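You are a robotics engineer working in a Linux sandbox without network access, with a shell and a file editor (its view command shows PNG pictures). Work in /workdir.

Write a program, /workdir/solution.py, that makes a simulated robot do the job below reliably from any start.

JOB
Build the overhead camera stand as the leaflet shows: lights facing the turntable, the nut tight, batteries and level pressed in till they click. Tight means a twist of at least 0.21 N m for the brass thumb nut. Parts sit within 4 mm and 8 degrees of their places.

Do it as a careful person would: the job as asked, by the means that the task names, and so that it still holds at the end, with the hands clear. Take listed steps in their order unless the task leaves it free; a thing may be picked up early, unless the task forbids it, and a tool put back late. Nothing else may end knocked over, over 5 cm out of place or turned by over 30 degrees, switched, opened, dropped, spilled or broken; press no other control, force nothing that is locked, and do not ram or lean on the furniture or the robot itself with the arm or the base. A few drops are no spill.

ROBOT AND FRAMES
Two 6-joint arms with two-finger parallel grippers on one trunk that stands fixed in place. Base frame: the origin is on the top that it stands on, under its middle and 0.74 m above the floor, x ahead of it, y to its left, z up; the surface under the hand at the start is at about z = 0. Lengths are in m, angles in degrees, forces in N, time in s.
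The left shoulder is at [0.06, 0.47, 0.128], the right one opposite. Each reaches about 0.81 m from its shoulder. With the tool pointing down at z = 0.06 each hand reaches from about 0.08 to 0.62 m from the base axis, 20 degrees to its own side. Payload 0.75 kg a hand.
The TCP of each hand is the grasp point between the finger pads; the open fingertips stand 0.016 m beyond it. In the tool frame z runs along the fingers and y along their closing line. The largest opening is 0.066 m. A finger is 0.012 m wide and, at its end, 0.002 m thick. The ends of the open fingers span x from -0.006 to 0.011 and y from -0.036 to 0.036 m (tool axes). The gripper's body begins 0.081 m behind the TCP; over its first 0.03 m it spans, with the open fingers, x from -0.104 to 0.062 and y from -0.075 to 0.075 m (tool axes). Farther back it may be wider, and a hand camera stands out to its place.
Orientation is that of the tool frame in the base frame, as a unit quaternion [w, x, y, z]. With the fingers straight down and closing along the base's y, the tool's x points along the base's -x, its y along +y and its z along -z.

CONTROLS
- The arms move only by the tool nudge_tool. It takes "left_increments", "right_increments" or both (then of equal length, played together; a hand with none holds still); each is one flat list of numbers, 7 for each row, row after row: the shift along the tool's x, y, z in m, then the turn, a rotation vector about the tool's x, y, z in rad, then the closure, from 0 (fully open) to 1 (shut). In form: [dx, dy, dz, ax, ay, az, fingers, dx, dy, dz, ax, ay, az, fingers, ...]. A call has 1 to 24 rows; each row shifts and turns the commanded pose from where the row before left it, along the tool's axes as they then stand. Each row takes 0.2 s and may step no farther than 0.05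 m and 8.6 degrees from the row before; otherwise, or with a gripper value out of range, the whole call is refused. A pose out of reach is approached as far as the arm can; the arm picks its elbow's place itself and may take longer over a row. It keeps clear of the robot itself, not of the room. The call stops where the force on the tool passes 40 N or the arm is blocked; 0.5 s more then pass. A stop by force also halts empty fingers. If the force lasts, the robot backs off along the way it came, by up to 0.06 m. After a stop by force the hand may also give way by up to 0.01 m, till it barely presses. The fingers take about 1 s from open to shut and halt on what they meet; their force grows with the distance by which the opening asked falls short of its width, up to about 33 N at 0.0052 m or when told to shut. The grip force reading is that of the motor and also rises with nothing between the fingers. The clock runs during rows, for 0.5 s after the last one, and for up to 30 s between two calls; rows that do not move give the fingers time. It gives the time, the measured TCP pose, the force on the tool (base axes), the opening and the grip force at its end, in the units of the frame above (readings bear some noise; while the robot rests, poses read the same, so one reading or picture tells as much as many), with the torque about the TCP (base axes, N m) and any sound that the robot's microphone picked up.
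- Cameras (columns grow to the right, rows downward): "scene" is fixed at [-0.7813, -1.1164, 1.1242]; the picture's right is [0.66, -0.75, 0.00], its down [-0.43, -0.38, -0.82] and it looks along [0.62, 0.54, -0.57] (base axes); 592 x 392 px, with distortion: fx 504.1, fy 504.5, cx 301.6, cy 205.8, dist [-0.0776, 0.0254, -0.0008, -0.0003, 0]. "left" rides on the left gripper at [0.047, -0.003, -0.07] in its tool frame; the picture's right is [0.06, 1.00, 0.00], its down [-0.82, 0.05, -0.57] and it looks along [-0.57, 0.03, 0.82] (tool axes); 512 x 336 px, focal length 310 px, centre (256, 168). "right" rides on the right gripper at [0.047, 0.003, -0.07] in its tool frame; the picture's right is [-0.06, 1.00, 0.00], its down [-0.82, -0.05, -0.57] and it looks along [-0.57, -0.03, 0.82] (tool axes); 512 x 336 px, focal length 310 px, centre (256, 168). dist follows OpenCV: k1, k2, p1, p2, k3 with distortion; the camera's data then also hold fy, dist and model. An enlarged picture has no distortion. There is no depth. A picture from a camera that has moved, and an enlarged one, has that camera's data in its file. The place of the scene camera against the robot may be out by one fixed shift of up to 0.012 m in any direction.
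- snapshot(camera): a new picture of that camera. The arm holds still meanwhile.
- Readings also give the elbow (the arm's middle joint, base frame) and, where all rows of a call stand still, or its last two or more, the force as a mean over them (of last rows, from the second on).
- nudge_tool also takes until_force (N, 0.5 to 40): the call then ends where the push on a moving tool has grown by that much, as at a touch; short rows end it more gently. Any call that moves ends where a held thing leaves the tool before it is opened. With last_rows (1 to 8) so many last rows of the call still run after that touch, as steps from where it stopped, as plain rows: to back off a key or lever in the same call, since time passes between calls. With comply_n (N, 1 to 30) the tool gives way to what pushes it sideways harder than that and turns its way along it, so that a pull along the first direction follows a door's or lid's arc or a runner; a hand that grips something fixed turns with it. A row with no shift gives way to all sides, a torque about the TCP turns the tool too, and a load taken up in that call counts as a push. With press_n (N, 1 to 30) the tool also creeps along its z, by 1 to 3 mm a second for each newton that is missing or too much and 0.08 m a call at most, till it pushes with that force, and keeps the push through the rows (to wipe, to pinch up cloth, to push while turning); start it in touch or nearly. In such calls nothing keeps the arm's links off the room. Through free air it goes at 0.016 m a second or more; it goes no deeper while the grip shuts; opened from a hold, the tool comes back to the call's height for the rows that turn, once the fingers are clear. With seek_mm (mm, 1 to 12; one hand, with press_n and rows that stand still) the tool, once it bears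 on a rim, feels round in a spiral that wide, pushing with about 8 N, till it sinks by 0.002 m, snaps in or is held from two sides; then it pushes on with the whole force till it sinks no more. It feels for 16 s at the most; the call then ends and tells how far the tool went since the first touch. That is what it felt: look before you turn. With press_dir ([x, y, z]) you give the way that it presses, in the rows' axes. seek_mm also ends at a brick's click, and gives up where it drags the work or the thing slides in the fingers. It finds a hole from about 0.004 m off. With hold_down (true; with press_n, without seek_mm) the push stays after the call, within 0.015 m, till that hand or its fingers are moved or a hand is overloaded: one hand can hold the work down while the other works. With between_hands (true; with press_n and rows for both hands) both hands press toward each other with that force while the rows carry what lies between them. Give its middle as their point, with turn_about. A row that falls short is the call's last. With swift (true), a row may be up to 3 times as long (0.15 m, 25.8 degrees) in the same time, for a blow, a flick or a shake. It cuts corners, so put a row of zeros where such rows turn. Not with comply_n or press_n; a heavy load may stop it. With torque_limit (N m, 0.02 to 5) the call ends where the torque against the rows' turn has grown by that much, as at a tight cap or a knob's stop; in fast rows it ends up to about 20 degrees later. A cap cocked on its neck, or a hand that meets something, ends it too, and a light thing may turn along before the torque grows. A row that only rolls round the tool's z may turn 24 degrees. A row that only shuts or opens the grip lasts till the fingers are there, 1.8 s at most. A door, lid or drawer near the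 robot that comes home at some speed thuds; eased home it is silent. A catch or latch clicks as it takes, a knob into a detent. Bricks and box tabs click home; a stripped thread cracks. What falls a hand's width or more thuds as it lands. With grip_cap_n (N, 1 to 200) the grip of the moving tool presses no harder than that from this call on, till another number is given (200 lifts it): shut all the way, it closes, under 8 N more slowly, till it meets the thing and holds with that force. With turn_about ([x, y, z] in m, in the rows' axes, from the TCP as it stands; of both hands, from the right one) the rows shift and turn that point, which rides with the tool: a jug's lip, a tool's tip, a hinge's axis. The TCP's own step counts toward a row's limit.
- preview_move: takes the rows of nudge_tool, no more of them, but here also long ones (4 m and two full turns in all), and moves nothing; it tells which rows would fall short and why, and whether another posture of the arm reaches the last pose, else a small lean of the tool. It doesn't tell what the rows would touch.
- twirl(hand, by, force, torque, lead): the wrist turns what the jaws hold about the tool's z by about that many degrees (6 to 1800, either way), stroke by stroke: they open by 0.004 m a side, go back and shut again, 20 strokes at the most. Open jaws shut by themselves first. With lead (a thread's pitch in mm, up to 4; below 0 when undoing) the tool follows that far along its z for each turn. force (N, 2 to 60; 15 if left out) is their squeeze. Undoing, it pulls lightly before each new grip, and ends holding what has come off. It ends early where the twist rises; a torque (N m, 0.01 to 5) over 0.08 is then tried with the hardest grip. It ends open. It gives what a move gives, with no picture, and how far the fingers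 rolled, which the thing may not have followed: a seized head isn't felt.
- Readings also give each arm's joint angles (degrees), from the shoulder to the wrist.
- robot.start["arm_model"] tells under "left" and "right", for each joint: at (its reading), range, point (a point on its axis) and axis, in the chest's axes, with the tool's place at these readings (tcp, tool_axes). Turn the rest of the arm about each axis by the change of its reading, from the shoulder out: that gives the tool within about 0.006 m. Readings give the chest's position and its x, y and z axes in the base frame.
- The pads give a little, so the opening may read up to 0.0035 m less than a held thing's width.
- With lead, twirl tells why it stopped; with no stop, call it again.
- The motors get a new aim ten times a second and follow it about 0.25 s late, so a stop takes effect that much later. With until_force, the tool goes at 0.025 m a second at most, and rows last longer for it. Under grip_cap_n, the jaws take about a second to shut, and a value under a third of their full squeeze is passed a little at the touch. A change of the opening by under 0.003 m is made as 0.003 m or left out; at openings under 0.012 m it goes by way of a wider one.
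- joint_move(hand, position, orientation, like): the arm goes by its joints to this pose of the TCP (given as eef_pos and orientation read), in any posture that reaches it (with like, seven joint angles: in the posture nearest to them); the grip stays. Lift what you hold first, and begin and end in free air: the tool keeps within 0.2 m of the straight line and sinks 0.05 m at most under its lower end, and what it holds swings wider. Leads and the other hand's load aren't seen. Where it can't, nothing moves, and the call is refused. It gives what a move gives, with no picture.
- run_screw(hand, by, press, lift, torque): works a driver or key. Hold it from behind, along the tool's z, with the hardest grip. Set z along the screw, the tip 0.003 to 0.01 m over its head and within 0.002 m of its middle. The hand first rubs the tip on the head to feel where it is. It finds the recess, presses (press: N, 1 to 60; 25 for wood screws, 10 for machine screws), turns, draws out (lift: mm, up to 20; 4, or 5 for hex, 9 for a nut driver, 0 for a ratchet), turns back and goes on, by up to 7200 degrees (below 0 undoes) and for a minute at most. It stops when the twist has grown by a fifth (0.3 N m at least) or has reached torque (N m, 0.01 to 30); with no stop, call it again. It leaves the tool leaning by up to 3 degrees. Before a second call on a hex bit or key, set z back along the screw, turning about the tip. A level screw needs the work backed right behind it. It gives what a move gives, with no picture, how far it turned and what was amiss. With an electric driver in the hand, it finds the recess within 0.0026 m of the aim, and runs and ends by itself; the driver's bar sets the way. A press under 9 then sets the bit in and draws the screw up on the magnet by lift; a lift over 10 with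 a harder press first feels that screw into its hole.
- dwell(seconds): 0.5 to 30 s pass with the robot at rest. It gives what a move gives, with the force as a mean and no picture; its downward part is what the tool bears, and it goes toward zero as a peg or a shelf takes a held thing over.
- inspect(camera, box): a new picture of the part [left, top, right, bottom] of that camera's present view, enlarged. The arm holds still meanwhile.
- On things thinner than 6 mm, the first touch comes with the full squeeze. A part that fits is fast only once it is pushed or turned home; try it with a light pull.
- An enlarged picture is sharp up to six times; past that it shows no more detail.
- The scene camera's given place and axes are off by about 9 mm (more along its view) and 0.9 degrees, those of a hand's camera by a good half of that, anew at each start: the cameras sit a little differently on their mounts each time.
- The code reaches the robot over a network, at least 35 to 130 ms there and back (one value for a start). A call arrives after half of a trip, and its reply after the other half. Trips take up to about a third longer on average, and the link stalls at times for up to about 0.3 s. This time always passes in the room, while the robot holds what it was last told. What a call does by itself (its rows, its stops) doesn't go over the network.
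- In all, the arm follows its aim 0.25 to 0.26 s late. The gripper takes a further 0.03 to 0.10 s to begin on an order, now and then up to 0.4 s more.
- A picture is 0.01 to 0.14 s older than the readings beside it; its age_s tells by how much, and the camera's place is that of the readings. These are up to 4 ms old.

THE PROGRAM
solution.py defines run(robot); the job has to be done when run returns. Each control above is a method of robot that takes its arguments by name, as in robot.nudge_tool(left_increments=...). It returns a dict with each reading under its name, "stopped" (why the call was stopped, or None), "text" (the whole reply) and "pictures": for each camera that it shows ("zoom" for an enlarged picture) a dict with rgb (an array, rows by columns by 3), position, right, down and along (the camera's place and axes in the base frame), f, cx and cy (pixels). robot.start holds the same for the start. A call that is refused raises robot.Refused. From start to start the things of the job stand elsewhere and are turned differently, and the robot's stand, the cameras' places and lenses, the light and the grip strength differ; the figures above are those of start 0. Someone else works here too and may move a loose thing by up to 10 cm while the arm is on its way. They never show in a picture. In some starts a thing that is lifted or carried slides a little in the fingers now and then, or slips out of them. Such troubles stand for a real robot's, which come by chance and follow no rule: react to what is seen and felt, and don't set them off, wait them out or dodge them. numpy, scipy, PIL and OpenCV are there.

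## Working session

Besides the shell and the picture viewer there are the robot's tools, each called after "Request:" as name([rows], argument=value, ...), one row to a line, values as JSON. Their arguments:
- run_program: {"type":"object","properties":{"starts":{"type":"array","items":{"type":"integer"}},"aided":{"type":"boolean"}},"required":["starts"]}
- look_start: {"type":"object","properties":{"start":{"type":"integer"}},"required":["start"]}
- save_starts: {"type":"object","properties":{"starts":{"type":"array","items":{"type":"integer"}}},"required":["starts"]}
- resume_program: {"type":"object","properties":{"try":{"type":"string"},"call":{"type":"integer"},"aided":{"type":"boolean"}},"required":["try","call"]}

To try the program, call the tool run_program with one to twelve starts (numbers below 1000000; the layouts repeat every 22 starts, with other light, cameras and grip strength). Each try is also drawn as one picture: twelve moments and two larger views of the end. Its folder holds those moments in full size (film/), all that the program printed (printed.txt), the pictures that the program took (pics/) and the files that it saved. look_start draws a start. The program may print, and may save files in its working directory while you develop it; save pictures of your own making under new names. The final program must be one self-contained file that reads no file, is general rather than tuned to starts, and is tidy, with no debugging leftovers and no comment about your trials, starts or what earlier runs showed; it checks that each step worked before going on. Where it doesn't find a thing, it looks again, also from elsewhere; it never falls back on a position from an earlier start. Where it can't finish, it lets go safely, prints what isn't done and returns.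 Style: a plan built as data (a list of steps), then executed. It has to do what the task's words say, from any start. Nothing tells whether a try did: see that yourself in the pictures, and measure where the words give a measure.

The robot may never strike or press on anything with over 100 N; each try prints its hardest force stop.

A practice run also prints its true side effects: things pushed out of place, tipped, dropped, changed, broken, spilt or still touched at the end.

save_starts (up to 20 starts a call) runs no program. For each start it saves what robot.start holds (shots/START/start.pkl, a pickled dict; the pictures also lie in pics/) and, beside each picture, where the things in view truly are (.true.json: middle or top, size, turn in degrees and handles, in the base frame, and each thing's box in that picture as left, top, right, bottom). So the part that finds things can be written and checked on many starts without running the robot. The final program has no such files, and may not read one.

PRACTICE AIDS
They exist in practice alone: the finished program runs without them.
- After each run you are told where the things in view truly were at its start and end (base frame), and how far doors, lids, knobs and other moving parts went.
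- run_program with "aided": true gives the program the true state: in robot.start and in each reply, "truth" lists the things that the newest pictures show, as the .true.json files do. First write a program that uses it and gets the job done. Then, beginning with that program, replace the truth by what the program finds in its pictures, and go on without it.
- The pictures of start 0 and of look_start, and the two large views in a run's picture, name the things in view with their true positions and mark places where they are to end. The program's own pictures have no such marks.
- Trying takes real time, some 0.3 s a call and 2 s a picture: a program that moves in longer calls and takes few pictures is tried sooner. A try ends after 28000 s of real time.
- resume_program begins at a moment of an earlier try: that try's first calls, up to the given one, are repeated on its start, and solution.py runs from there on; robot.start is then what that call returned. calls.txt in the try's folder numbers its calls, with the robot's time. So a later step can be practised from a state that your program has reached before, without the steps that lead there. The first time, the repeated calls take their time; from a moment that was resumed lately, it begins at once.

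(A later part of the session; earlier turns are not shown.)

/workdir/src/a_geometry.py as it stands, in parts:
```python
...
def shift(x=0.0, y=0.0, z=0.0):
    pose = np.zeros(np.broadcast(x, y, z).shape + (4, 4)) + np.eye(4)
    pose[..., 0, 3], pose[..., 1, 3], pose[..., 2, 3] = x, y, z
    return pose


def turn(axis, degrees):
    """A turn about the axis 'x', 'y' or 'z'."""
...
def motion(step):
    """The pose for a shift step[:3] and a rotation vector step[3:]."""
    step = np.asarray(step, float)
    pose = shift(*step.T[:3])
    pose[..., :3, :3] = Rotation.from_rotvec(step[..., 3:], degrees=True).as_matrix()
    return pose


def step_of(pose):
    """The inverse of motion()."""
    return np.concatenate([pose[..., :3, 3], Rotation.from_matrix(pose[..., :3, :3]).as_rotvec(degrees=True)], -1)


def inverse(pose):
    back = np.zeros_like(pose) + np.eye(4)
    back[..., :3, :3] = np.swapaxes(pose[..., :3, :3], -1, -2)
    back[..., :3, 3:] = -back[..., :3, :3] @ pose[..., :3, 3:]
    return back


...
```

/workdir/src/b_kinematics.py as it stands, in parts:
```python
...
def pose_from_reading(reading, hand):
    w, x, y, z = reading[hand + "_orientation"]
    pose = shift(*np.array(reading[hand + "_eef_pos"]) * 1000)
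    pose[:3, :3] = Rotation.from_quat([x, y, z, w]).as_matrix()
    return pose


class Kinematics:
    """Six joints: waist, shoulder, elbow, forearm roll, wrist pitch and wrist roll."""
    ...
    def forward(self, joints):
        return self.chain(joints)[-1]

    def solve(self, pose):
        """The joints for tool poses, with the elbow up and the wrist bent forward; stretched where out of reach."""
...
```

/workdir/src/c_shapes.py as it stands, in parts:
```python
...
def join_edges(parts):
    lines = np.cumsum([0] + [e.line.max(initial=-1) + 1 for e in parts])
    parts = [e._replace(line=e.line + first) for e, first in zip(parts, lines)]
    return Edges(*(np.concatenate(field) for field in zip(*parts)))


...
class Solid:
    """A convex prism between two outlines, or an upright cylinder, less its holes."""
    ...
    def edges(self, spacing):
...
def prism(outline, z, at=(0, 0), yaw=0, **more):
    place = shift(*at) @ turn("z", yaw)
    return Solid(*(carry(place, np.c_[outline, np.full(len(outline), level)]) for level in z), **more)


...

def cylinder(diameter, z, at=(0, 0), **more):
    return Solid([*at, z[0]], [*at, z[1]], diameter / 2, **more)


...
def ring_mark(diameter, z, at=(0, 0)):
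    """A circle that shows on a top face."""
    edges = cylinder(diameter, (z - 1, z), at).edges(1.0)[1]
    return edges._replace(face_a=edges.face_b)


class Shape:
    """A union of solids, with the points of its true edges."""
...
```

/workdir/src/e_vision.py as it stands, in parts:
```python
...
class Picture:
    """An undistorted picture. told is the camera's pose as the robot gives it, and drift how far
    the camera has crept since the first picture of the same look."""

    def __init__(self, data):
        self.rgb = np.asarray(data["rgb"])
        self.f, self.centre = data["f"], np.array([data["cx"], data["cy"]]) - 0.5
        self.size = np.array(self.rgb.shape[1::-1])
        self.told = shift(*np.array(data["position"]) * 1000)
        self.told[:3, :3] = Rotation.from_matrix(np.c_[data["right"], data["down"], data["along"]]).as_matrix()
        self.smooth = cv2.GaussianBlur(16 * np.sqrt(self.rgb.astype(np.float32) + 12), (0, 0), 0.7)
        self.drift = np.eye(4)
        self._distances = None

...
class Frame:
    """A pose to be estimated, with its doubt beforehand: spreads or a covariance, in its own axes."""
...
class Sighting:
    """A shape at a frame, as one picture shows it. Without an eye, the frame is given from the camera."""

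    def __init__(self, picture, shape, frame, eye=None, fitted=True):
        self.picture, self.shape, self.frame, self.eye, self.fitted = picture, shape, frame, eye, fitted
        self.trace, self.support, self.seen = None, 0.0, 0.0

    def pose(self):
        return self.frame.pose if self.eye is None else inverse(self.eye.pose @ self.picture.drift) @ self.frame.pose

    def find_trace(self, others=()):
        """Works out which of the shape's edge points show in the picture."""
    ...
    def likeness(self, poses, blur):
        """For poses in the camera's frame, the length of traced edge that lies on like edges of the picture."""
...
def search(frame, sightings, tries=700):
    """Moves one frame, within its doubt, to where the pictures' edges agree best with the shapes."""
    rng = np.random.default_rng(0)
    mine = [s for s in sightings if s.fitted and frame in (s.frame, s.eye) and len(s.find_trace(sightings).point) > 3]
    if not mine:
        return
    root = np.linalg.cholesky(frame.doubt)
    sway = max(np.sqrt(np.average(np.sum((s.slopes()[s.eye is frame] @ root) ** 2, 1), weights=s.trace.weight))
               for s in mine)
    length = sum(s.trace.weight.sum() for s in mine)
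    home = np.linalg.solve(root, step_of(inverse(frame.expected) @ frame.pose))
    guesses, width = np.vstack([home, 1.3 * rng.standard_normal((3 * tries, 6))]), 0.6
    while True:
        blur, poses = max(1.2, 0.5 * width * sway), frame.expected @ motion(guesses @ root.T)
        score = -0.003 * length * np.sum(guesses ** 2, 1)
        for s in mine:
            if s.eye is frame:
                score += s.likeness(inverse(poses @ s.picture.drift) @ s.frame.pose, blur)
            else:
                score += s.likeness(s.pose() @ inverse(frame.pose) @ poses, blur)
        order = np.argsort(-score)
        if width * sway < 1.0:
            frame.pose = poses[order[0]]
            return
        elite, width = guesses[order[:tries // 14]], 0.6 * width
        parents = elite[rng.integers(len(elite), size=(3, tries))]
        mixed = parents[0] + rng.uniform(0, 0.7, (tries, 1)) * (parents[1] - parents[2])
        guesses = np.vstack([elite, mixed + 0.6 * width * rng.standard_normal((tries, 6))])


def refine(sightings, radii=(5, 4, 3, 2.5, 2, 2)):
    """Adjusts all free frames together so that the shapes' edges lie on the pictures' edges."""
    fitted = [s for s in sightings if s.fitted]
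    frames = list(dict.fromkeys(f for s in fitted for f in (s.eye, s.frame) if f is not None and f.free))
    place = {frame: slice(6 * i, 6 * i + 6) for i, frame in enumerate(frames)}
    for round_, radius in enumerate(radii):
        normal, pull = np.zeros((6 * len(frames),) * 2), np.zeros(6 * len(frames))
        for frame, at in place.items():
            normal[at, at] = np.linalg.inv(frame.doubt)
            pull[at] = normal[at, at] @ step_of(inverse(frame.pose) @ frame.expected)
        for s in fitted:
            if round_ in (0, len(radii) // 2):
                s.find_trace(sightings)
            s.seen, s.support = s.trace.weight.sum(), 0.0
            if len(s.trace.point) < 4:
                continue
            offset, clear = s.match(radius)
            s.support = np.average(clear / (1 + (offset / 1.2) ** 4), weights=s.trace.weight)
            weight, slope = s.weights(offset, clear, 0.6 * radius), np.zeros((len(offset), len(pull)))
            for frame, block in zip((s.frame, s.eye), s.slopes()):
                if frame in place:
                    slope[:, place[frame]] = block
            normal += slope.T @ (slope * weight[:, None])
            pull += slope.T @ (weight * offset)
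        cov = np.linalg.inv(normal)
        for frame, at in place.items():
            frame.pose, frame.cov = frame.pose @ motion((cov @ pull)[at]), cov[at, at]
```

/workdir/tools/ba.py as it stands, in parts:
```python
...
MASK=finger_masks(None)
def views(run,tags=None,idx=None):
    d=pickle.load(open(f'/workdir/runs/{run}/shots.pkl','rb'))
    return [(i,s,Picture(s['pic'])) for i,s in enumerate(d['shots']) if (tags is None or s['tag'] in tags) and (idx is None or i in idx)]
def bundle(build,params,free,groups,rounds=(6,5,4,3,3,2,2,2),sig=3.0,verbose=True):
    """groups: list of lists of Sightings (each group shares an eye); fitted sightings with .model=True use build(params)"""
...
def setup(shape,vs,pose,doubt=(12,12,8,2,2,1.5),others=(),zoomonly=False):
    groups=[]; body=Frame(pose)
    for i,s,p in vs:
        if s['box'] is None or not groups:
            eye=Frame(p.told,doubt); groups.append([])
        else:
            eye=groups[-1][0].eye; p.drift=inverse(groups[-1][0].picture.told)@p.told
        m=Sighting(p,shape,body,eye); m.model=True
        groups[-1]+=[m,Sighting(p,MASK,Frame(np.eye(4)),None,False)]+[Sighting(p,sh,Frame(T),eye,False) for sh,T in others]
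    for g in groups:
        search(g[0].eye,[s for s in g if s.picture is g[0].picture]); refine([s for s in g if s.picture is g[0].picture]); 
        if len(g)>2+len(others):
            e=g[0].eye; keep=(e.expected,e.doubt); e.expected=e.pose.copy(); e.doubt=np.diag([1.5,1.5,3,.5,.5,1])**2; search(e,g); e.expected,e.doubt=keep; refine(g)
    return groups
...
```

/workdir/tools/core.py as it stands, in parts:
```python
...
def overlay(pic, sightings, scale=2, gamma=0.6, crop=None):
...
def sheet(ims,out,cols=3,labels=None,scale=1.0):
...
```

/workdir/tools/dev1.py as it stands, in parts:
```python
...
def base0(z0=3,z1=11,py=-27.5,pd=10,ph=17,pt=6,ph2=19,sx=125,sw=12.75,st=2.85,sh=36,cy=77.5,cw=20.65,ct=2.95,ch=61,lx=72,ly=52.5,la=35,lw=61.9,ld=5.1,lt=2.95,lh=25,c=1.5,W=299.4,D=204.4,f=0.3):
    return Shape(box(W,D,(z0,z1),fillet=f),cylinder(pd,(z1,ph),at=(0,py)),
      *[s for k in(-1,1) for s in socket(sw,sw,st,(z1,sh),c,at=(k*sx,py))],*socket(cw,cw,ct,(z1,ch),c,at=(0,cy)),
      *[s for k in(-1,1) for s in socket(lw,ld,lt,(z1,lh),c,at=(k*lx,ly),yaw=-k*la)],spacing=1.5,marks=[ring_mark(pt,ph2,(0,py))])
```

View /workdir/pics/m2.png

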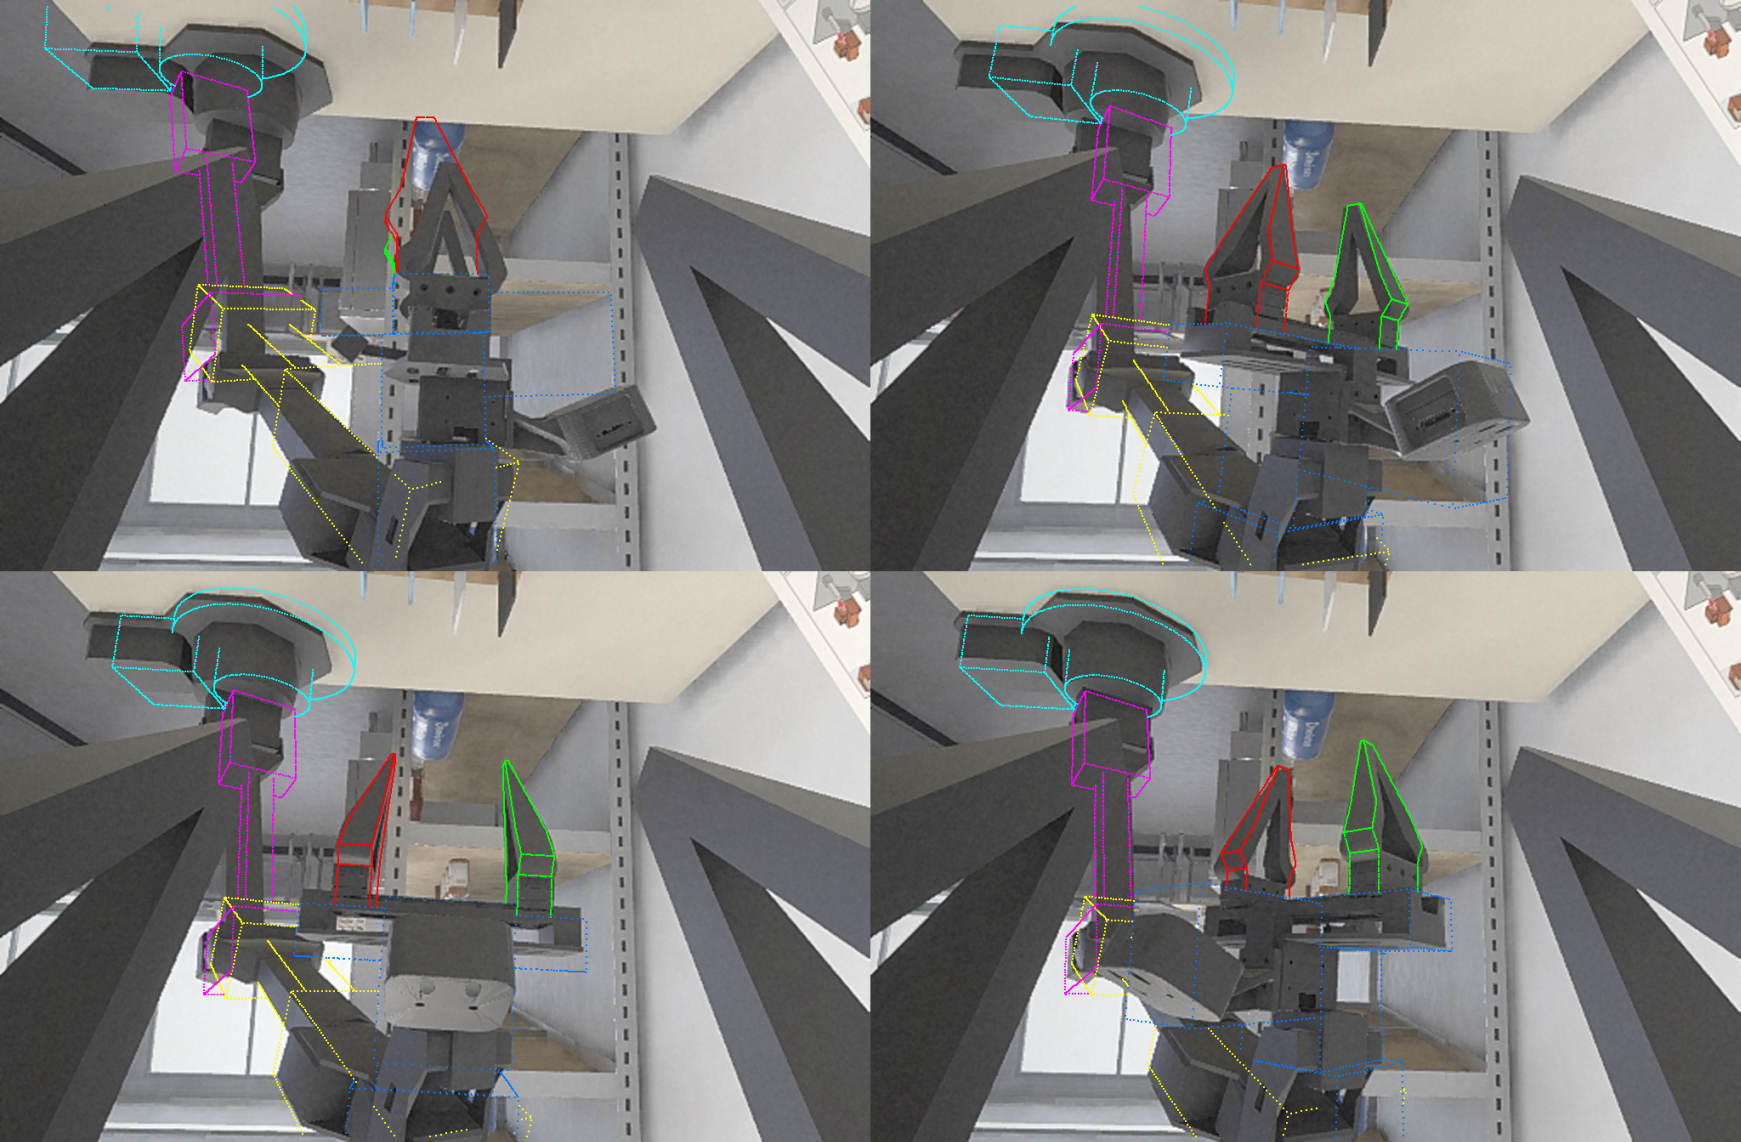

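```bash
cd /workdir && python3 - <<'E'
s=open('/workdir/src/e_vision.py').read()
s=s.replace('''    """An undistorted picture. told is the camera's pose as the robot gives it, and drift how far
    the camera has crept since the first picture of the same look."""''','''    """An undistorted picture; told is the camera's pose as the robot gives it."""''')
s=s.replace("        self.drift = np.eye(4)\n","")
s=s.replace('''    """A shape at a frame, as one picture shows it. Without an eye, the frame is given from the camera."""

    def __init__(self, picture, shape, frame, eye=None, fitted=True):''','''    """A shape at a frame, as one picture shows it from the frame eye. One that isn't fitted only hides others."""

    def __init__(self, picture, shape, frame, eye, fitted=True):''')
s=s.replace("return self.frame.pose if self.eye is None else inverse(self.eye.pose @ self.picture.drift) @ self.frame.pose","return inverse(self.eye.pose) @ self.frame.pose")
s=s.replace('''            if s.eye is frame:
                score += s.likeness(inverse(poses @ s.picture.drift) @ s.frame.pose, blur)
            else:
                score += s.likeness(s.pose() @ inverse(frame.pose) @ poses, blur)
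''','''            score += s.likeness(inverse(poses) @ s.frame.pose if s.eye is frame else inverse(s.eye.pose) @ poses, blur)
''')
s=s.replace("for f in (s.eye, s.frame) if f is not None and f.free","for f in (s.eye, s.frame) if f.free")
open('/workdir/src/e_vision.py','w').write(s)
s=open('/workdir/src/c_shapes.py').read()
s=s.replace('''def cylinder(''','''def taper(low, high, **more):
    """A solid between two level rectangles, each given as (x from, x to, y from, y to, z)."""
    return Solid(*([[x0, y0, z], [x1, y0, z], [x1, y1, z], [x0, y1, z]] for x0, x1, y0, y1, z in (low, high)), **more)


def cylinder(''')
open('/workdir/src/c_shapes.py','w').write(s)
s=open('/workdir/tools/ba.py').read()
s=s.replace("; p.drift=inverse(groups[-1][0].picture.told)@p.told","").replace("Sighting(p,MASK,Frame(np.eye(4)),None,False)","Sighting(p,MASK,Frame(np.eye(4)),Frame(np.eye(4)),False)")
open('/workdir/tools/ba.py','w').write(s)
E
cat > /tmp/t11.py <<'E'
import sys; sys.path.insert(0,'/workdir/tools')
from dev1 import *
import time
def finger(side):
    cuts=[(-20,20,6,24,-81),(-29,29,6,24,-54),(-17.8,17.87,4.4,21.2,-30),(-1.24,8.5,-.1,1.9,15.6)]
    cuts=[(a,b,side*c,side*e,z) for a,b,c,e,z in cuts]
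    return Shape(*map(taper,cuts,cuts[1:]))
FING={k:finger(k) for k in(1,-1)}
BASE=base0()
res={}
for k in (0,3,16):
    d=pickle.load(open(f'runs/008_start{k}/shots.pkl','rb')); st=d['start']
    tb=[t for t in st['truth'] if t['name']=='stand base'][0]; B0=shift(tb['centre'][0]*1000,tb['centre'][1]*1000)@turn('z',tb['yaw'])
    K={h:Kinematics(st,h) for h in('left','right')}
    told={h:inverse(pose_from_reading(st,h))@Picture(st['pictures'][h]).told for h in K}
    M={};fixes=[]
    for h in K:
        eye=Frame(told[h],(4,4,4,.6,.6,.6)); S=[]
        for s in [s for s in d['shots'] if s['cam']==h and s['tag']=='survey'][2:5]:
            p=Picture(s['pic']); g=s['reading'][h+'_finger_gap']*1000
            S+=[Sighting(p,FING[j],Frame(shift(y=j*g/2)),eye) for j in(1,-1)]
        t=time.time(); search(eye,S[:2]); refine(S); M[h]=eye
        print(k,h,'mount',step_of(inverse(told[h])@eye.pose),np.sqrt(np.diag(eye.cov)),np.array([s.support for s in S]),round(time.time()-t,2))
    x=np.zeros(28)
    def pred(x,h,q):
        o=12*(h=='right'); return K[h].forward(q+x[o:o+6])@M[h].pose@motion(x[o+6:o+12])
    def resid(x):
        B=B0@motion([x[24],x[25],x[26],0,0,x[27]])
        r=[x[0:6]/2.5,x[12:18]/2.5,x[24:]/[40,40,1,5]]
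        for h,o in(('left',6),('right',18)): r.append(np.linalg.solve(np.linalg.cholesky(M[h].cov+np.diag([.3,.3,.3,.2,.2,.2])**2),x[o:o+6]))
        for h,q,rel,W in fixes: r.append(W@step_of(inverse(B@rel)@pred(x,h,q)))
        return np.concatenate(r)
    for s in [s for s in d['shots'] if s['tag']=='cal']:
        h=s['cam']; p=Picture(s['pic']); q=K[h].solve(p.told@inverse(told[h])); B=B0@motion([x[24],x[25],x[26],0,0,x[27]])
        n=sum(f[0]==h for f in fixes); E=pred(x,h,q)
        eye=Frame(E,np.array([12,12,12,2.5,2.5,2.5])/(1+min(n,2)*.6)); g=s['reading'][h+'_finger_gap']*1000
        S=[Sighting(p,BASE,Frame(B),eye)]+[Sighting(p,FING[j],Frame(shift(y=j*g/2)),Frame(M[h].pose),False) for j in(1,-1)]
        t=time.time(); search(eye,S); refine(S); t1=time.time()
        if S[0].support>.6:
            fixes.append((h,q,inverse(B)@eye.pose,np.linalg.inv(np.linalg.cholesky(eye.cov+np.diag([.4,.4,.4,.07,.07,.07])**2))))
            x=least_squares(resid,x,loss='soft_l1').x
        print(h,'sup %.2f seen %d'%(S[0].support,S[0].seen),'innov',step_of(inverse(E)@eye.pose),'sd',np.sqrt(np.diag(eye.cov)),'%.2f %.2f'%(t1-t,time.time()-t1))
    B=B0@motion([x[24],x[25],x[26],0,0,x[27]])
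    print('x',x); print('rms',np.sqrt(np.mean([step_of(inverse(B@rel)@pred(x,h,q))**2 for h,q,rel,W in fixes],0)))
    res[k]=dict(B=B,eyes=[pred(x,s['cam'],K[s['cam']].solve(Picture(s['pic']).told@inverse(told[s['cam']]))) for s in d['shots']],mount={h:M[h].pose for h in K})
pickle.dump(res,open('/tmp/cal8.pkl','wb'))
E
export OMP_NUM_THREADS=1; python3 /tmp/t11.py
```

```text
0 left mount [-0.12  0.63  5.32  0.37  0.14 -0.07] [0.23 0.16 0.09 0.11 0.14 0.04] [0.85 0.95 0.85 0.96 0.85 0.95] 0.23
0 right mount [-4.36  2.47 12.94 -0.04 -0.38 -0.59] [0.26 0.19 0.17 0.13 0.17 0.05] [0.86 0.45 0.95 0.47 0.91 0.47] 0.21
left sup 0.91 seen 664 innov [-3.53 -5.29  2.49 -2.   -3.61  4.7 ] sd [3.   3.02 1.3  0.36 0.35 0.12] 0.23 0.09
left sup 0.91 seen 776 innov [ 5.57  7.62  0.37  1.69 -0.62  0.17] sd [1.59 1.5  1.03 0.18 0.19 0.12] 0.21 0.13
left sup 0.91 seen 770 innov [ 0.08 -0.07 -3.17  0.3  -0.28 -0.22] sd [1.79 1.56 0.8  0.19 0.21 0.11] 0.23 0.14
left sup 0.89 seen 776 innov [-0.79  0.31 -2.28 -0.21 -0.04  0.06] sd [1.5  1.53 0.56 0.17 0.16 0.14] 0.23 0.12
left sup 0.91 seen 877 innov [-0.75 -0.2   0.25 -0.    0.14 -0.1 ] sd [1.28 1.65 0.87 0.21 0.15 0.11] 0.23 0.08
left sup 0.85 seen 879 innov [-3.34  0.4   2.82  0.19  0.24  0.1 ] sd [1.51 1.7  1.02 0.19 0.17 0.13] 0.23 0.10
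left sup 0.92 seen 832 innov [-3.16 -3.16 -0.14 -0.38  0.28 -0.04] sd [2.09 2.66 1.19 0.33 0.25 0.1 ] 0.21 0.17
right sup 0.87 seen 595 innov [12.2  -3.42 10.98 -3.54  1.28 -0.18] sd [3.27 3.73 1.75 0.48 0.4  0.12] 0.22 0.45
right sup 0.90 seen 587 innov [-0.48 -0.07 -1.27 -0.29  0.02  0.24] sd [3.69 3.5  1.31 0.4  0.4  0.16] 0.21 0.28
right sup 0.87 seen 582 innov [-2.41 -3.53  4.06 -0.72  0.4  -0.29] sd [1.79 1.69 1.06 0.2  0.22 0.14] 0.21 0.32
right sup 0.83 seen 614 innov [-1.17 -4.04  0.56 -0.15  0.5  -0.35] sd [2.63 2.1  1.52 0.25 0.32 0.12] 0.22 0.26
right sup 0.92 seen 840 innov [ 3.86  0.05  0.01 -0.11 -0.22  0.02] sd [1.98 2.49 1.02 0.32 0.22 0.11] 0.22 0.28
right sup 0.85 seen 753 innov [ 3.66  2.3   1.67  0.43 -0.23 -0.02] sd [1.68 1.85 0.87 0.2  0.18 0.13] 0.23 0.25
right sup 0.87 seen 764 innov [ 1.43 -1.02 -0.5  -0.05 -0.42 -0.15] sd [1.24 1.74 1.04 0.24 0.15 0.13] 0.21 0.27
x [  1.27  -0.03  -0.32  -1.35   1.24  -4.76  -0.08  -0.01  -0.06   0.07  -0.34  -0.04   0.43   0.54  -0.52  -1.99   3.4    0.74   0.15  -0.32   0.88  -0.07   0.5    0.1    3.55 -10.73   2.99   0.14]
rms [1.8  2.05 1.17 0.24 0.2  0.08]
3 left mount [-0.84  0.09  0.77  0.47  0.01  0.01] [0.25 0.16 0.09 0.11 0.15 0.04] [0.8  0.91 0.81 0.91 0.82 0.9 ] 0.21
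3 right mount [ 0.74 -1.68 -2.26  0.02  0.26  0.26] [0.27 0.16 0.1  0.11 0.15 0.04] [0.89 0.82 0.89 0.82 0.9  0.82] 0.21
left sup 0.89 seen 879 innov [10.72 -6.02 -1.89  1.01 -6.36  3.96] sd [1.63 1.74 0.82 0.22 0.19 0.1 ] 0.25 0.15
left sup 0.84 seen 739 innov [-2.41  5.91 -0.7   0.84 -0.08  0.19] sd [1.67 1.58 1.14 0.2  0.18 0.14] 0.24 0.13
left sup 0.84 seen 753 innov [ 2.1   1.75 -2.24  0.25 -0.26 -0.03] sd [1.58 1.47 1.04 0.18 0.17 0.12] 0.24 0.07
left sup 0.78 seen 1018 innov [-1.69 -1.19 -1.6  -0.12 -0.13  0.12] sd [1.69 1.62 1.05 0.18 0.18 0.12] 0.24 0.13
left sup 0.89 seen 763 innov [-0.81  0.96  0.18  0.05  0.18  0.09] sd [2.28 1.97 0.79 0.21 0.24 0.12] 0.24 0.11
left sup 0.89 seen 943 innov [ 0.21  1.08  0.64  0.13  0.05 -0.03] sd [1.32 1.35 0.65 0.18 0.16 0.09] 0.25 0.10
left sup 0.84 seen 788 innov [-0.5  -1.28  0.5  -0.15  0.08 -0.02] sd [1.43 1.43 0.76 0.18 0.16 0.14] 0.24 0.11
right sup 0.89 seen 986 innov [  1.4  -10.77  -8.13   2.54   0.44   0.56] sd [2.4  2.26 0.64 0.28 0.27 0.13] 0.25 0.62
right sup 0.88 seen 765 innov [ 2.49  0.49  0.76  1.02 -0.38 -0.2 ] sd [2.31 2.77 1.43 0.29 0.23 0.1 ] 0.24 0.25
right sup 0.89 seen 811 innov [-3.86 -3.51 -0.59 -0.18  0.37  0.18] sd [2.13 2.2  0.96 0.26 0.22 0.13] 0.24 0.28
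right sup 0.88 seen 866 innov [-0.37  1.02  0.02  0.12 -0.02  0.  ] sd [2.58 2.   0.91 0.23 0.27 0.11] 0.23 0.26
right sup 0.89 seen 972 innov [-2.02  2.58  1.31  0.17  0.18  0.19] sd [2.34 2.1  0.66 0.21 0.23 0.13] 0.23 0.24
right sup 0.87 seen 915 innov [-2.09  2.87  1.15  0.27  0.13 -0.02] sd [2.53 1.86 1.09 0.19 0.25 0.12] 0.23 0.21
right sup 0.91 seen 996 innov [-0.69  0.54 -0.65  0.1   0.2   0.17] sd [1.86 2.06 0.66 0.27 0.24 0.1 ] 0.23 0.38
x [ 1.06  0.72 -0.41 -3.68 -1.99 -4.48 -0.02 -0.03  0.07  0.06 -0.11 -0.01 -0.19  0.16 -0.11  0.82 -2.85  0.64 -0.3   0.06  0.11  0.04  0.26  0.15  8.61 -2.05 -0.77 -0.04]
rms [1.72 1.59 0.64 0.17 0.17 0.09]
16 left mount [-2.8   3.02  5.87  0.09  0.52 -0.48] [0.21 0.16 0.09 0.11 0.13 0.04] [0.87 0.91 0.85 0.91 0.86 0.9 ] 0.2
16 right mount [ 2.74  0.29 -4.34  1.05 -0.25  0.27] [0.27 0.17 0.1  0.11 0.15 0.04] [0.86 0.81 0.86 0.82 0.87 0.82] 0.2
left sup 0.88 seen 718 innov [-3.24 -8.22  5.74 -2.91 -1.09 -2.81] sd [1.5  1.62 0.85 0.2  0.18 0.11] 0.22 0.09
left sup 0.88 seen 668 innov [ 0.06 -5.06 -1.02 -0.23 -0.04  0.02] sd [1.31 1.84 1.04 0.23 0.16 0.15] 0.20 0.08
left sup 0.96 seen 859 innov [ 4.28 -4.79  0.72 -0.22  0.15  0.61] sd [1.74 1.74 0.62 0.24 0.22 0.09] 0.21 0.10
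left sup 0.93 seen 792 innov [-0.43  2.07  0.79 -0.71  0.27  0.06] sd [1.48 1.84 0.76 0.21 0.17 0.11] 0.22 0.12
left sup 0.92 seen 1013 innov [ 0.09 -1.32  1.14 -0.4  -0.29 -0.34] sd [1.9  2.13 0.7  0.27 0.22 0.11] 0.23 0.15
left sup 0.90 seen 842 innov [ 2.32  2.15 -0.88  0.42 -0.38 -0.44] sd [1.38 1.55 0.7  0.19 0.16 0.11] 0.23 0.12
left sup 0.95 seen 839 innov [-0.53 -2.23 -0.04 -0.29  0.15  0.14] sd [1.73 2.33 1.13 0.28 0.19 0.11] 0.23 0.14
right sup 0.94 seen 754 innov [ 1.78 -7.02  8.06 -2.43  2.19 -3.24] sd [2.57 1.88 0.95 0.24 0.32 0.1 ] 0.22 0.55
right sup 0.93 seen 723 innov [ 2.95  0.65 -2.23  0.18 -0.16  0.09] sd [2.51 2.3  0.97 0.29 0.3  0.11] 0.21 0.40
right sup 0.92 seen 731 innov [-5.39 -4.71 -1.1  -0.05  0.55 -0.38] sd [1.71 1.65 1.09 0.2  0.2  0.12] 0.20 0.24
right sup 0.90 seen 691 innov [ 1.47 -4.37 -2.8  -0.42 -0.1  -0.05] sd [1.65 1.67 1.11 0.19 0.17 0.15] 0.22 0.26
right sup 0.91 seen 864 innov [-2.57  3.26 -0.93  0.27  0.07 -0.08] sd [1.27 1.41 0.72 0.17 0.15 0.1 ] 0.23 0.29
right sup 0.91 seen 761 innov [-2.37  1.4   1.32  0.17  0.21  0.06] sd [1.62 1.84 1.09 0.21 0.18 0.13] 0.22 0.31
right sup 0.93 seen 824 innov [ 0.97 -3.33  0.35 -0.32  0.04 -0.02] sd [1.96 2.56 1.11 0.3  0.22 0.1 ] 0.23 0.38
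x [ 1.2   0.15  0.72 -3.32  1.02  0.7   0.44 -0.28  0.24  0.02 -0.06 -0.08  1.34  0.71 -0.42 -2.97  1.22 -1.   -0.04 -0.17  0.17 -0.05  0.36  0.07 -0.4  -7.22  0.16  0.04]
rms [2.59 2.34 0.82 0.28 0.27 0.15]
```

```bash
cd /workdir && export OMP_NUM_THREADS=1 && python3 - <<'E'
import sys; sys.path.insert(0,'/workdir/tools')
from core import *
ims=[];lab=[]
for run,tags in(('005_start4',('rack','turntable')),('006_start11',('camera','nut','level','battery','coltop','block'))):
    d=pickle.load(open(f'runs/{run}/shots.pkl','rb'))
    for i,s in enumerate(d['shots']):
        if s['tag'] in tags and s['box'] is not None: ims.append((255*(s['pic']['rgb']/255.)**.6).astype(np.uint8)); lab.append(f"{s['tag']} {i}")
print(len(ims)); sheet(ims,'m1.png',5,labels=lab,scale=.75)
E
```

```text
23
```

View /workdir/pics/m1.png

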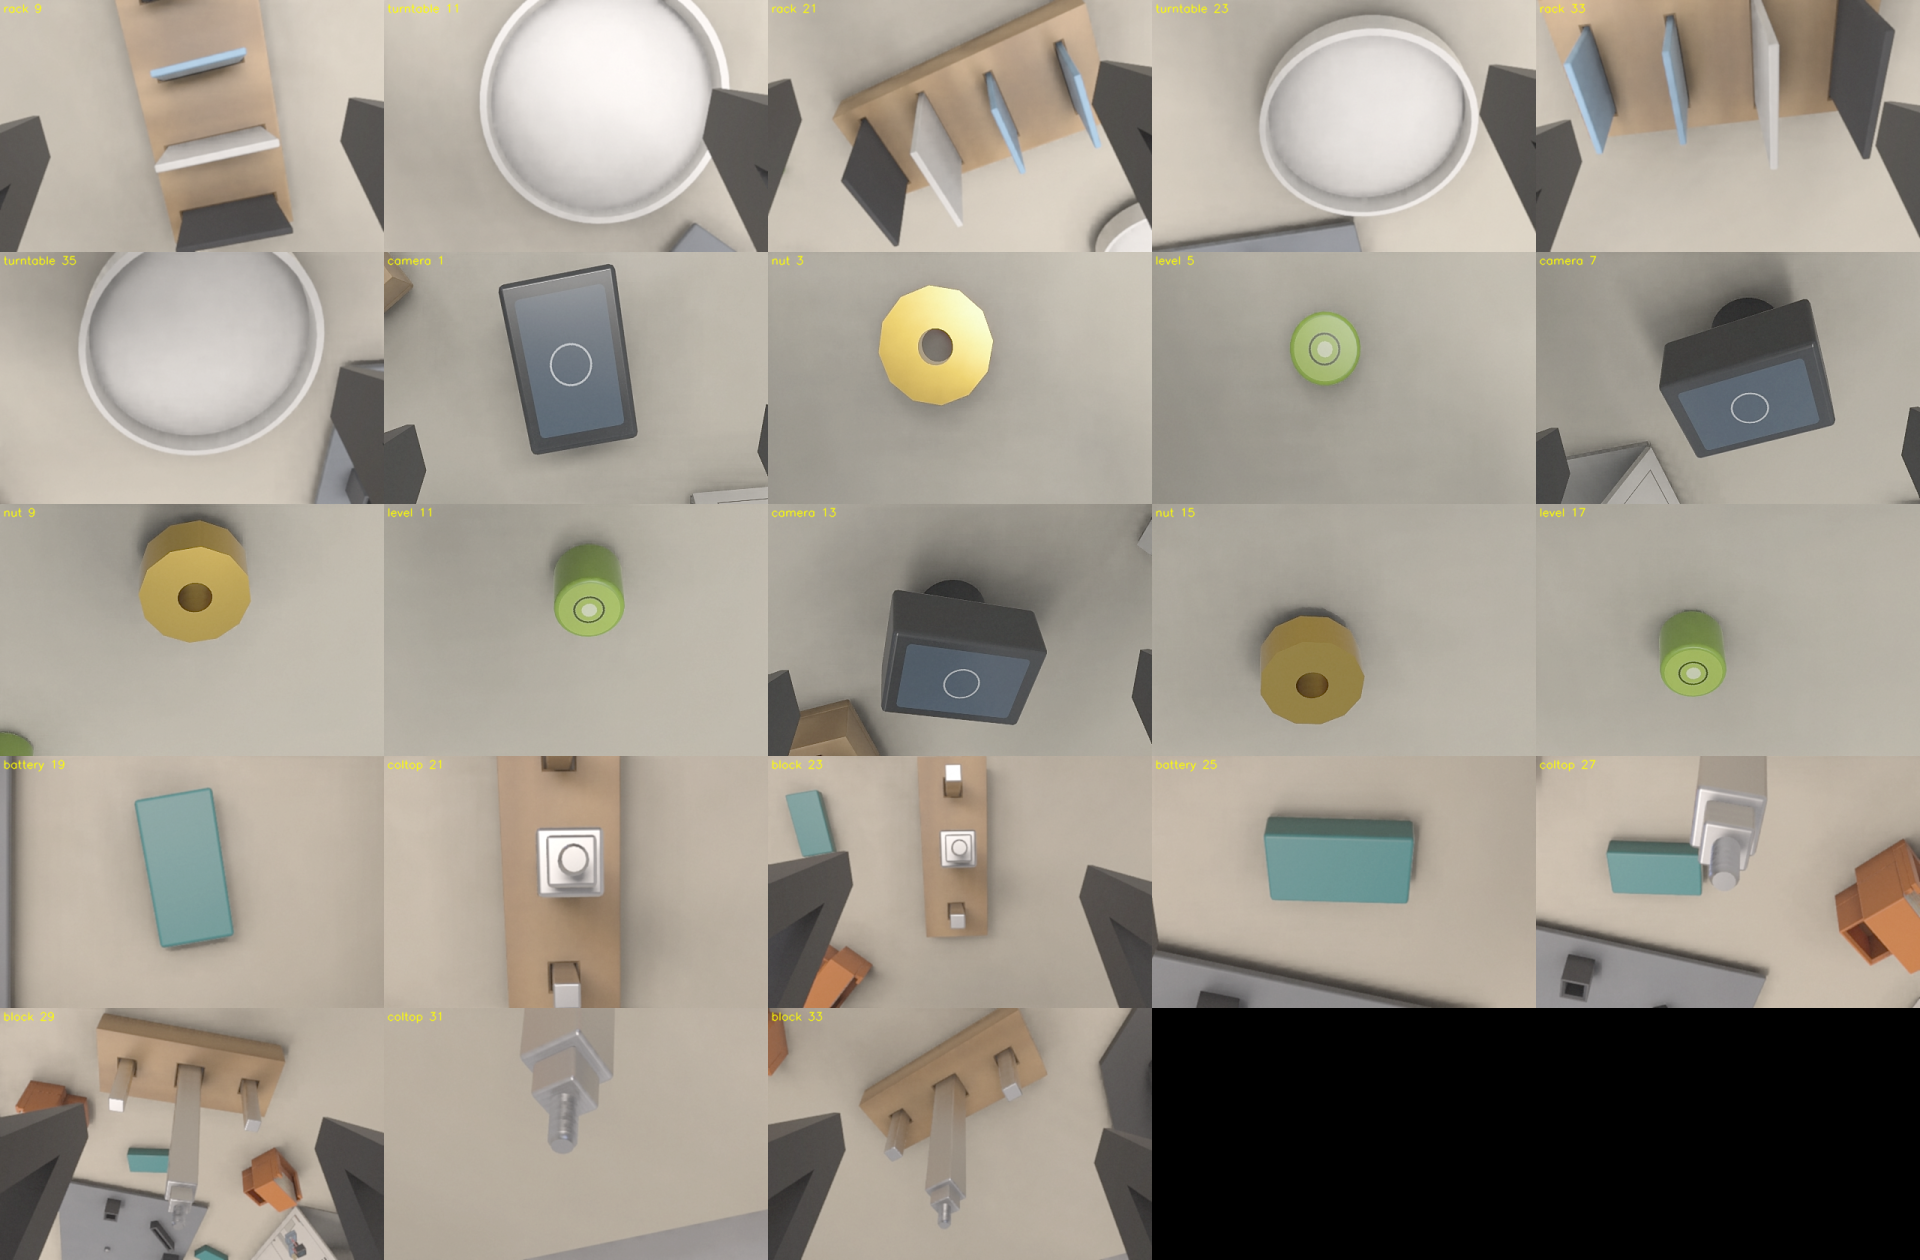

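```bash
cd /workdir && cat > /tmp/t12.py <<'E'
import sys; sys.path.insert(0,'/workdir/tools')
from ba import *
import inspect
def P0(f): return {k:v.default for k,v in inspect.signature(f).parameters.items()}
def truth(k,name):
    out={}
    for f in glob.glob(f'/workdir/shots/{k}/pics/*.true.json'):
        for t in json.load(open(f))['things']:
            if t['name']==name: out[tuple(t['centre'])]=t
    return list(out.values())
def at(t,z=0): return shift(t['centre'][0]*1000,t['centre'][1]*1000,z)@turn('z',t['yaw'])
def rect_mark(w,d,z):
    e=[x for x in box(w,d,(z-1,z)).edges(1.0)[1::3]]
    e=join_edges(e); return e._replace(face_a=e.face_b)
ims=[]
def fit(build,run,tags,pose,fixed,its=2,doubt=(12,12,8,2,2,1.5)):
    P=P0(build)
    for it in range(its):
        g=setup(build(**P),views(run,tags),pose,doubt)
        P=bundle(build,P,[k for k in P if k not in fixed],g,rounds=(8,6,4,3,2,2),verbose=it==its-1)
    ims.extend([overlay(s.picture,x,1) for x in g for s in x if getattr(s,'model',False) and s.picture.f>320][:3])
    return P
def camera(W=56,D=38,H=50,z0=20,ld=30,f=1.5,sw=50,sd=31,rd=14): return Shape(box(W,D,(z0,H),fillet=f),cylinder(ld,(0,z0)),marks=[ring_mark(rd,H),rect_mark(sw,sd,H)])
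def nut(R=14,H=16,b=8.5,a=0): return Shape(prism(R*np.c_[np.cos((np.arange(12)*30+a)*DEG),np.sin((np.arange(12)*30+a)*DEG)],(0,H),holes=[cylinder(b,(-1,20))]),spacing=.7)
def level(D=18,H=16,f=1,r1=8,r2=4): return Shape(cylinder(D,(0,H),fillet=f),marks=[ring_mark(r1,H),ring_mark(r2,H)],spacing=.7)
def battery(W=30,L=56,H=14,f=1): return Shape(box(W,L,(0,H),fillet=f))
def dish(D=110,H=28,d=102,fl=8,f=.3): return Shape(cylinder(D,(0,H),holes=[cylinder(d,(fl,40))],fillet=f),spacing=1.5)
def column(W=20,h1=160,w2=14,h2=171,d=8,H=187,f=.8): return Shape(box(W,W,(0,h1),fillet=f),box(w2,w2,(h1,h2),fillet=f),cylinder(d,(h2,H),fillet=f))
def block(W=160,D=60,H=30,c=23,p=15,px=55,f=.7): return Shape(box(W,D,(0,H),holes=[box(c,c,(6,40))]+[box(p,p,(6,40),at=(k*px,0)) for k in(-1,1)]),box(20,20,(6,166),fillet=.8),*[box(12,12,(6,86),at=(k*px,0),fillet=f) for k in(-1,1)])
def rack(W=72,L=170,H=22,s=44,cw=63,dw=51,t=6.5,f=.4): return Shape(box(W,L,(0,H),holes=[box(w,t,(6,40),at=(0,(i-1.5)*s)) for i,w in enumerate((dw,dw,cw,cw))]),*[box(w,4,(6,6+h),at=(0,(i-1.5)*s),fillet=f) for i,(w,h) in enumerate(((48,64),(48,64),(60,85),(60,85)))])
fit(camera,'006_start11',['camera'],at(truth(11,'small camera')[0]),('W','H'))
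fit(nut,'006_start11',['nut'],at(truth(11,'brass thumb nut')[0]),('R','a'))
fit(level,'006_start11',['level'],at(truth(11,'bubble level')[0]),('D',))
fit(dish,'005_start4',['turntable'],at(truth(4,'turntable')[0]),('D',))
c=truth(11,'camera column')[0]
fit(column,'006_start11',['coltop'],at(c,6),('W','H'))
fit(block,'006_start11',['block'],at(c)@turn('z',90),('W',))
w=truth(4,'white bounce card')[0]; print(w,truth(4,'black bounce card'))
fit(rack,'005_start4',['rack'],at(w)@shift(y=-22),('s',))
print(truth(11,'light battery'),views('006_start11',['battery'])[0][1]['reading']['left_eef_pos'])
sheet(ims,'m2.png',4,scale=.95)
E
export OMP_NUM_THREADS=1; python3 /tmp/t12.py
```

```text
D=37.96±0.10 z0=21.94±0.19 ld=28.71±0.24 f=2.09±0.19 sw=44.90±0.10 sd=29.26±0.10 rd=12.58±0.07
support [0.98 0.96 0.98 0.85 0.96 0.88]
H=14.91±0.18 b=8.54±0.06
support [0.98 1.   0.74 0.78 0.77 0.7 ]
H=16.39±0.33 f=1.03±0.22 r1=8.15±0.07 r2=4.04±0.08
support [0.98 0.9  0.95 0.9  0.93 0.9 ]
H=18.12±0.28 d=103.60±0.11 fl=0.70±0.29 f=-0.13±0.21
support [0.8  0.8  0.88 0.93 0.76 0.85]
h1=161.54±0.20 w2=14.38±0.07 h2=172.64±0.13 d=7.72±0.06 f=2.41±0.16
support [0.82 0.89 0.9  0.86 0.81 0.71]
D=59.91±0.12 H=29.88±0.18 c=24.88±0.18 p=16.76±0.13 px=55.13±0.06 f=1.50±0.14
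support [0.86 0.85 0.94 0.95 0.87 0.86]
{'name': 'white bounce card', 'centre': [0.352, -0.214, 0.049], 'size': [0.06, 0.004, 0.085], 'yaw': -79.0, 'tilt': 0, 'foot_top_z': [0.006, 0.091]} [{'name': 'black bounce card', 'centre': [0.395, -0.206, 0.049], 'size': [0.06, 0.004, 0.085], 'yaw': -79.0, 'tilt': 0, 'foot_top_z': [0.006, 0.091]}]
W=79.90±0.13 L=170.44±0.19 H=26.46±0.18 cw=63.79±0.27 dw=52.54±0.20 t=4.61±0.09 f=1.23±0.07
support [0.9  0.85 0.9  0.88 0.9  0.84]
[{'name': 'light battery', 'centre': [0.277, 0.248, 0.007], 'size': [0.03, 0.014, 0.056], 'yaw': -76.0, 'tilt': 90, 'foot_top_z': [0.0, 0.014]}] [0.299, 0.25, 0.1798]
```

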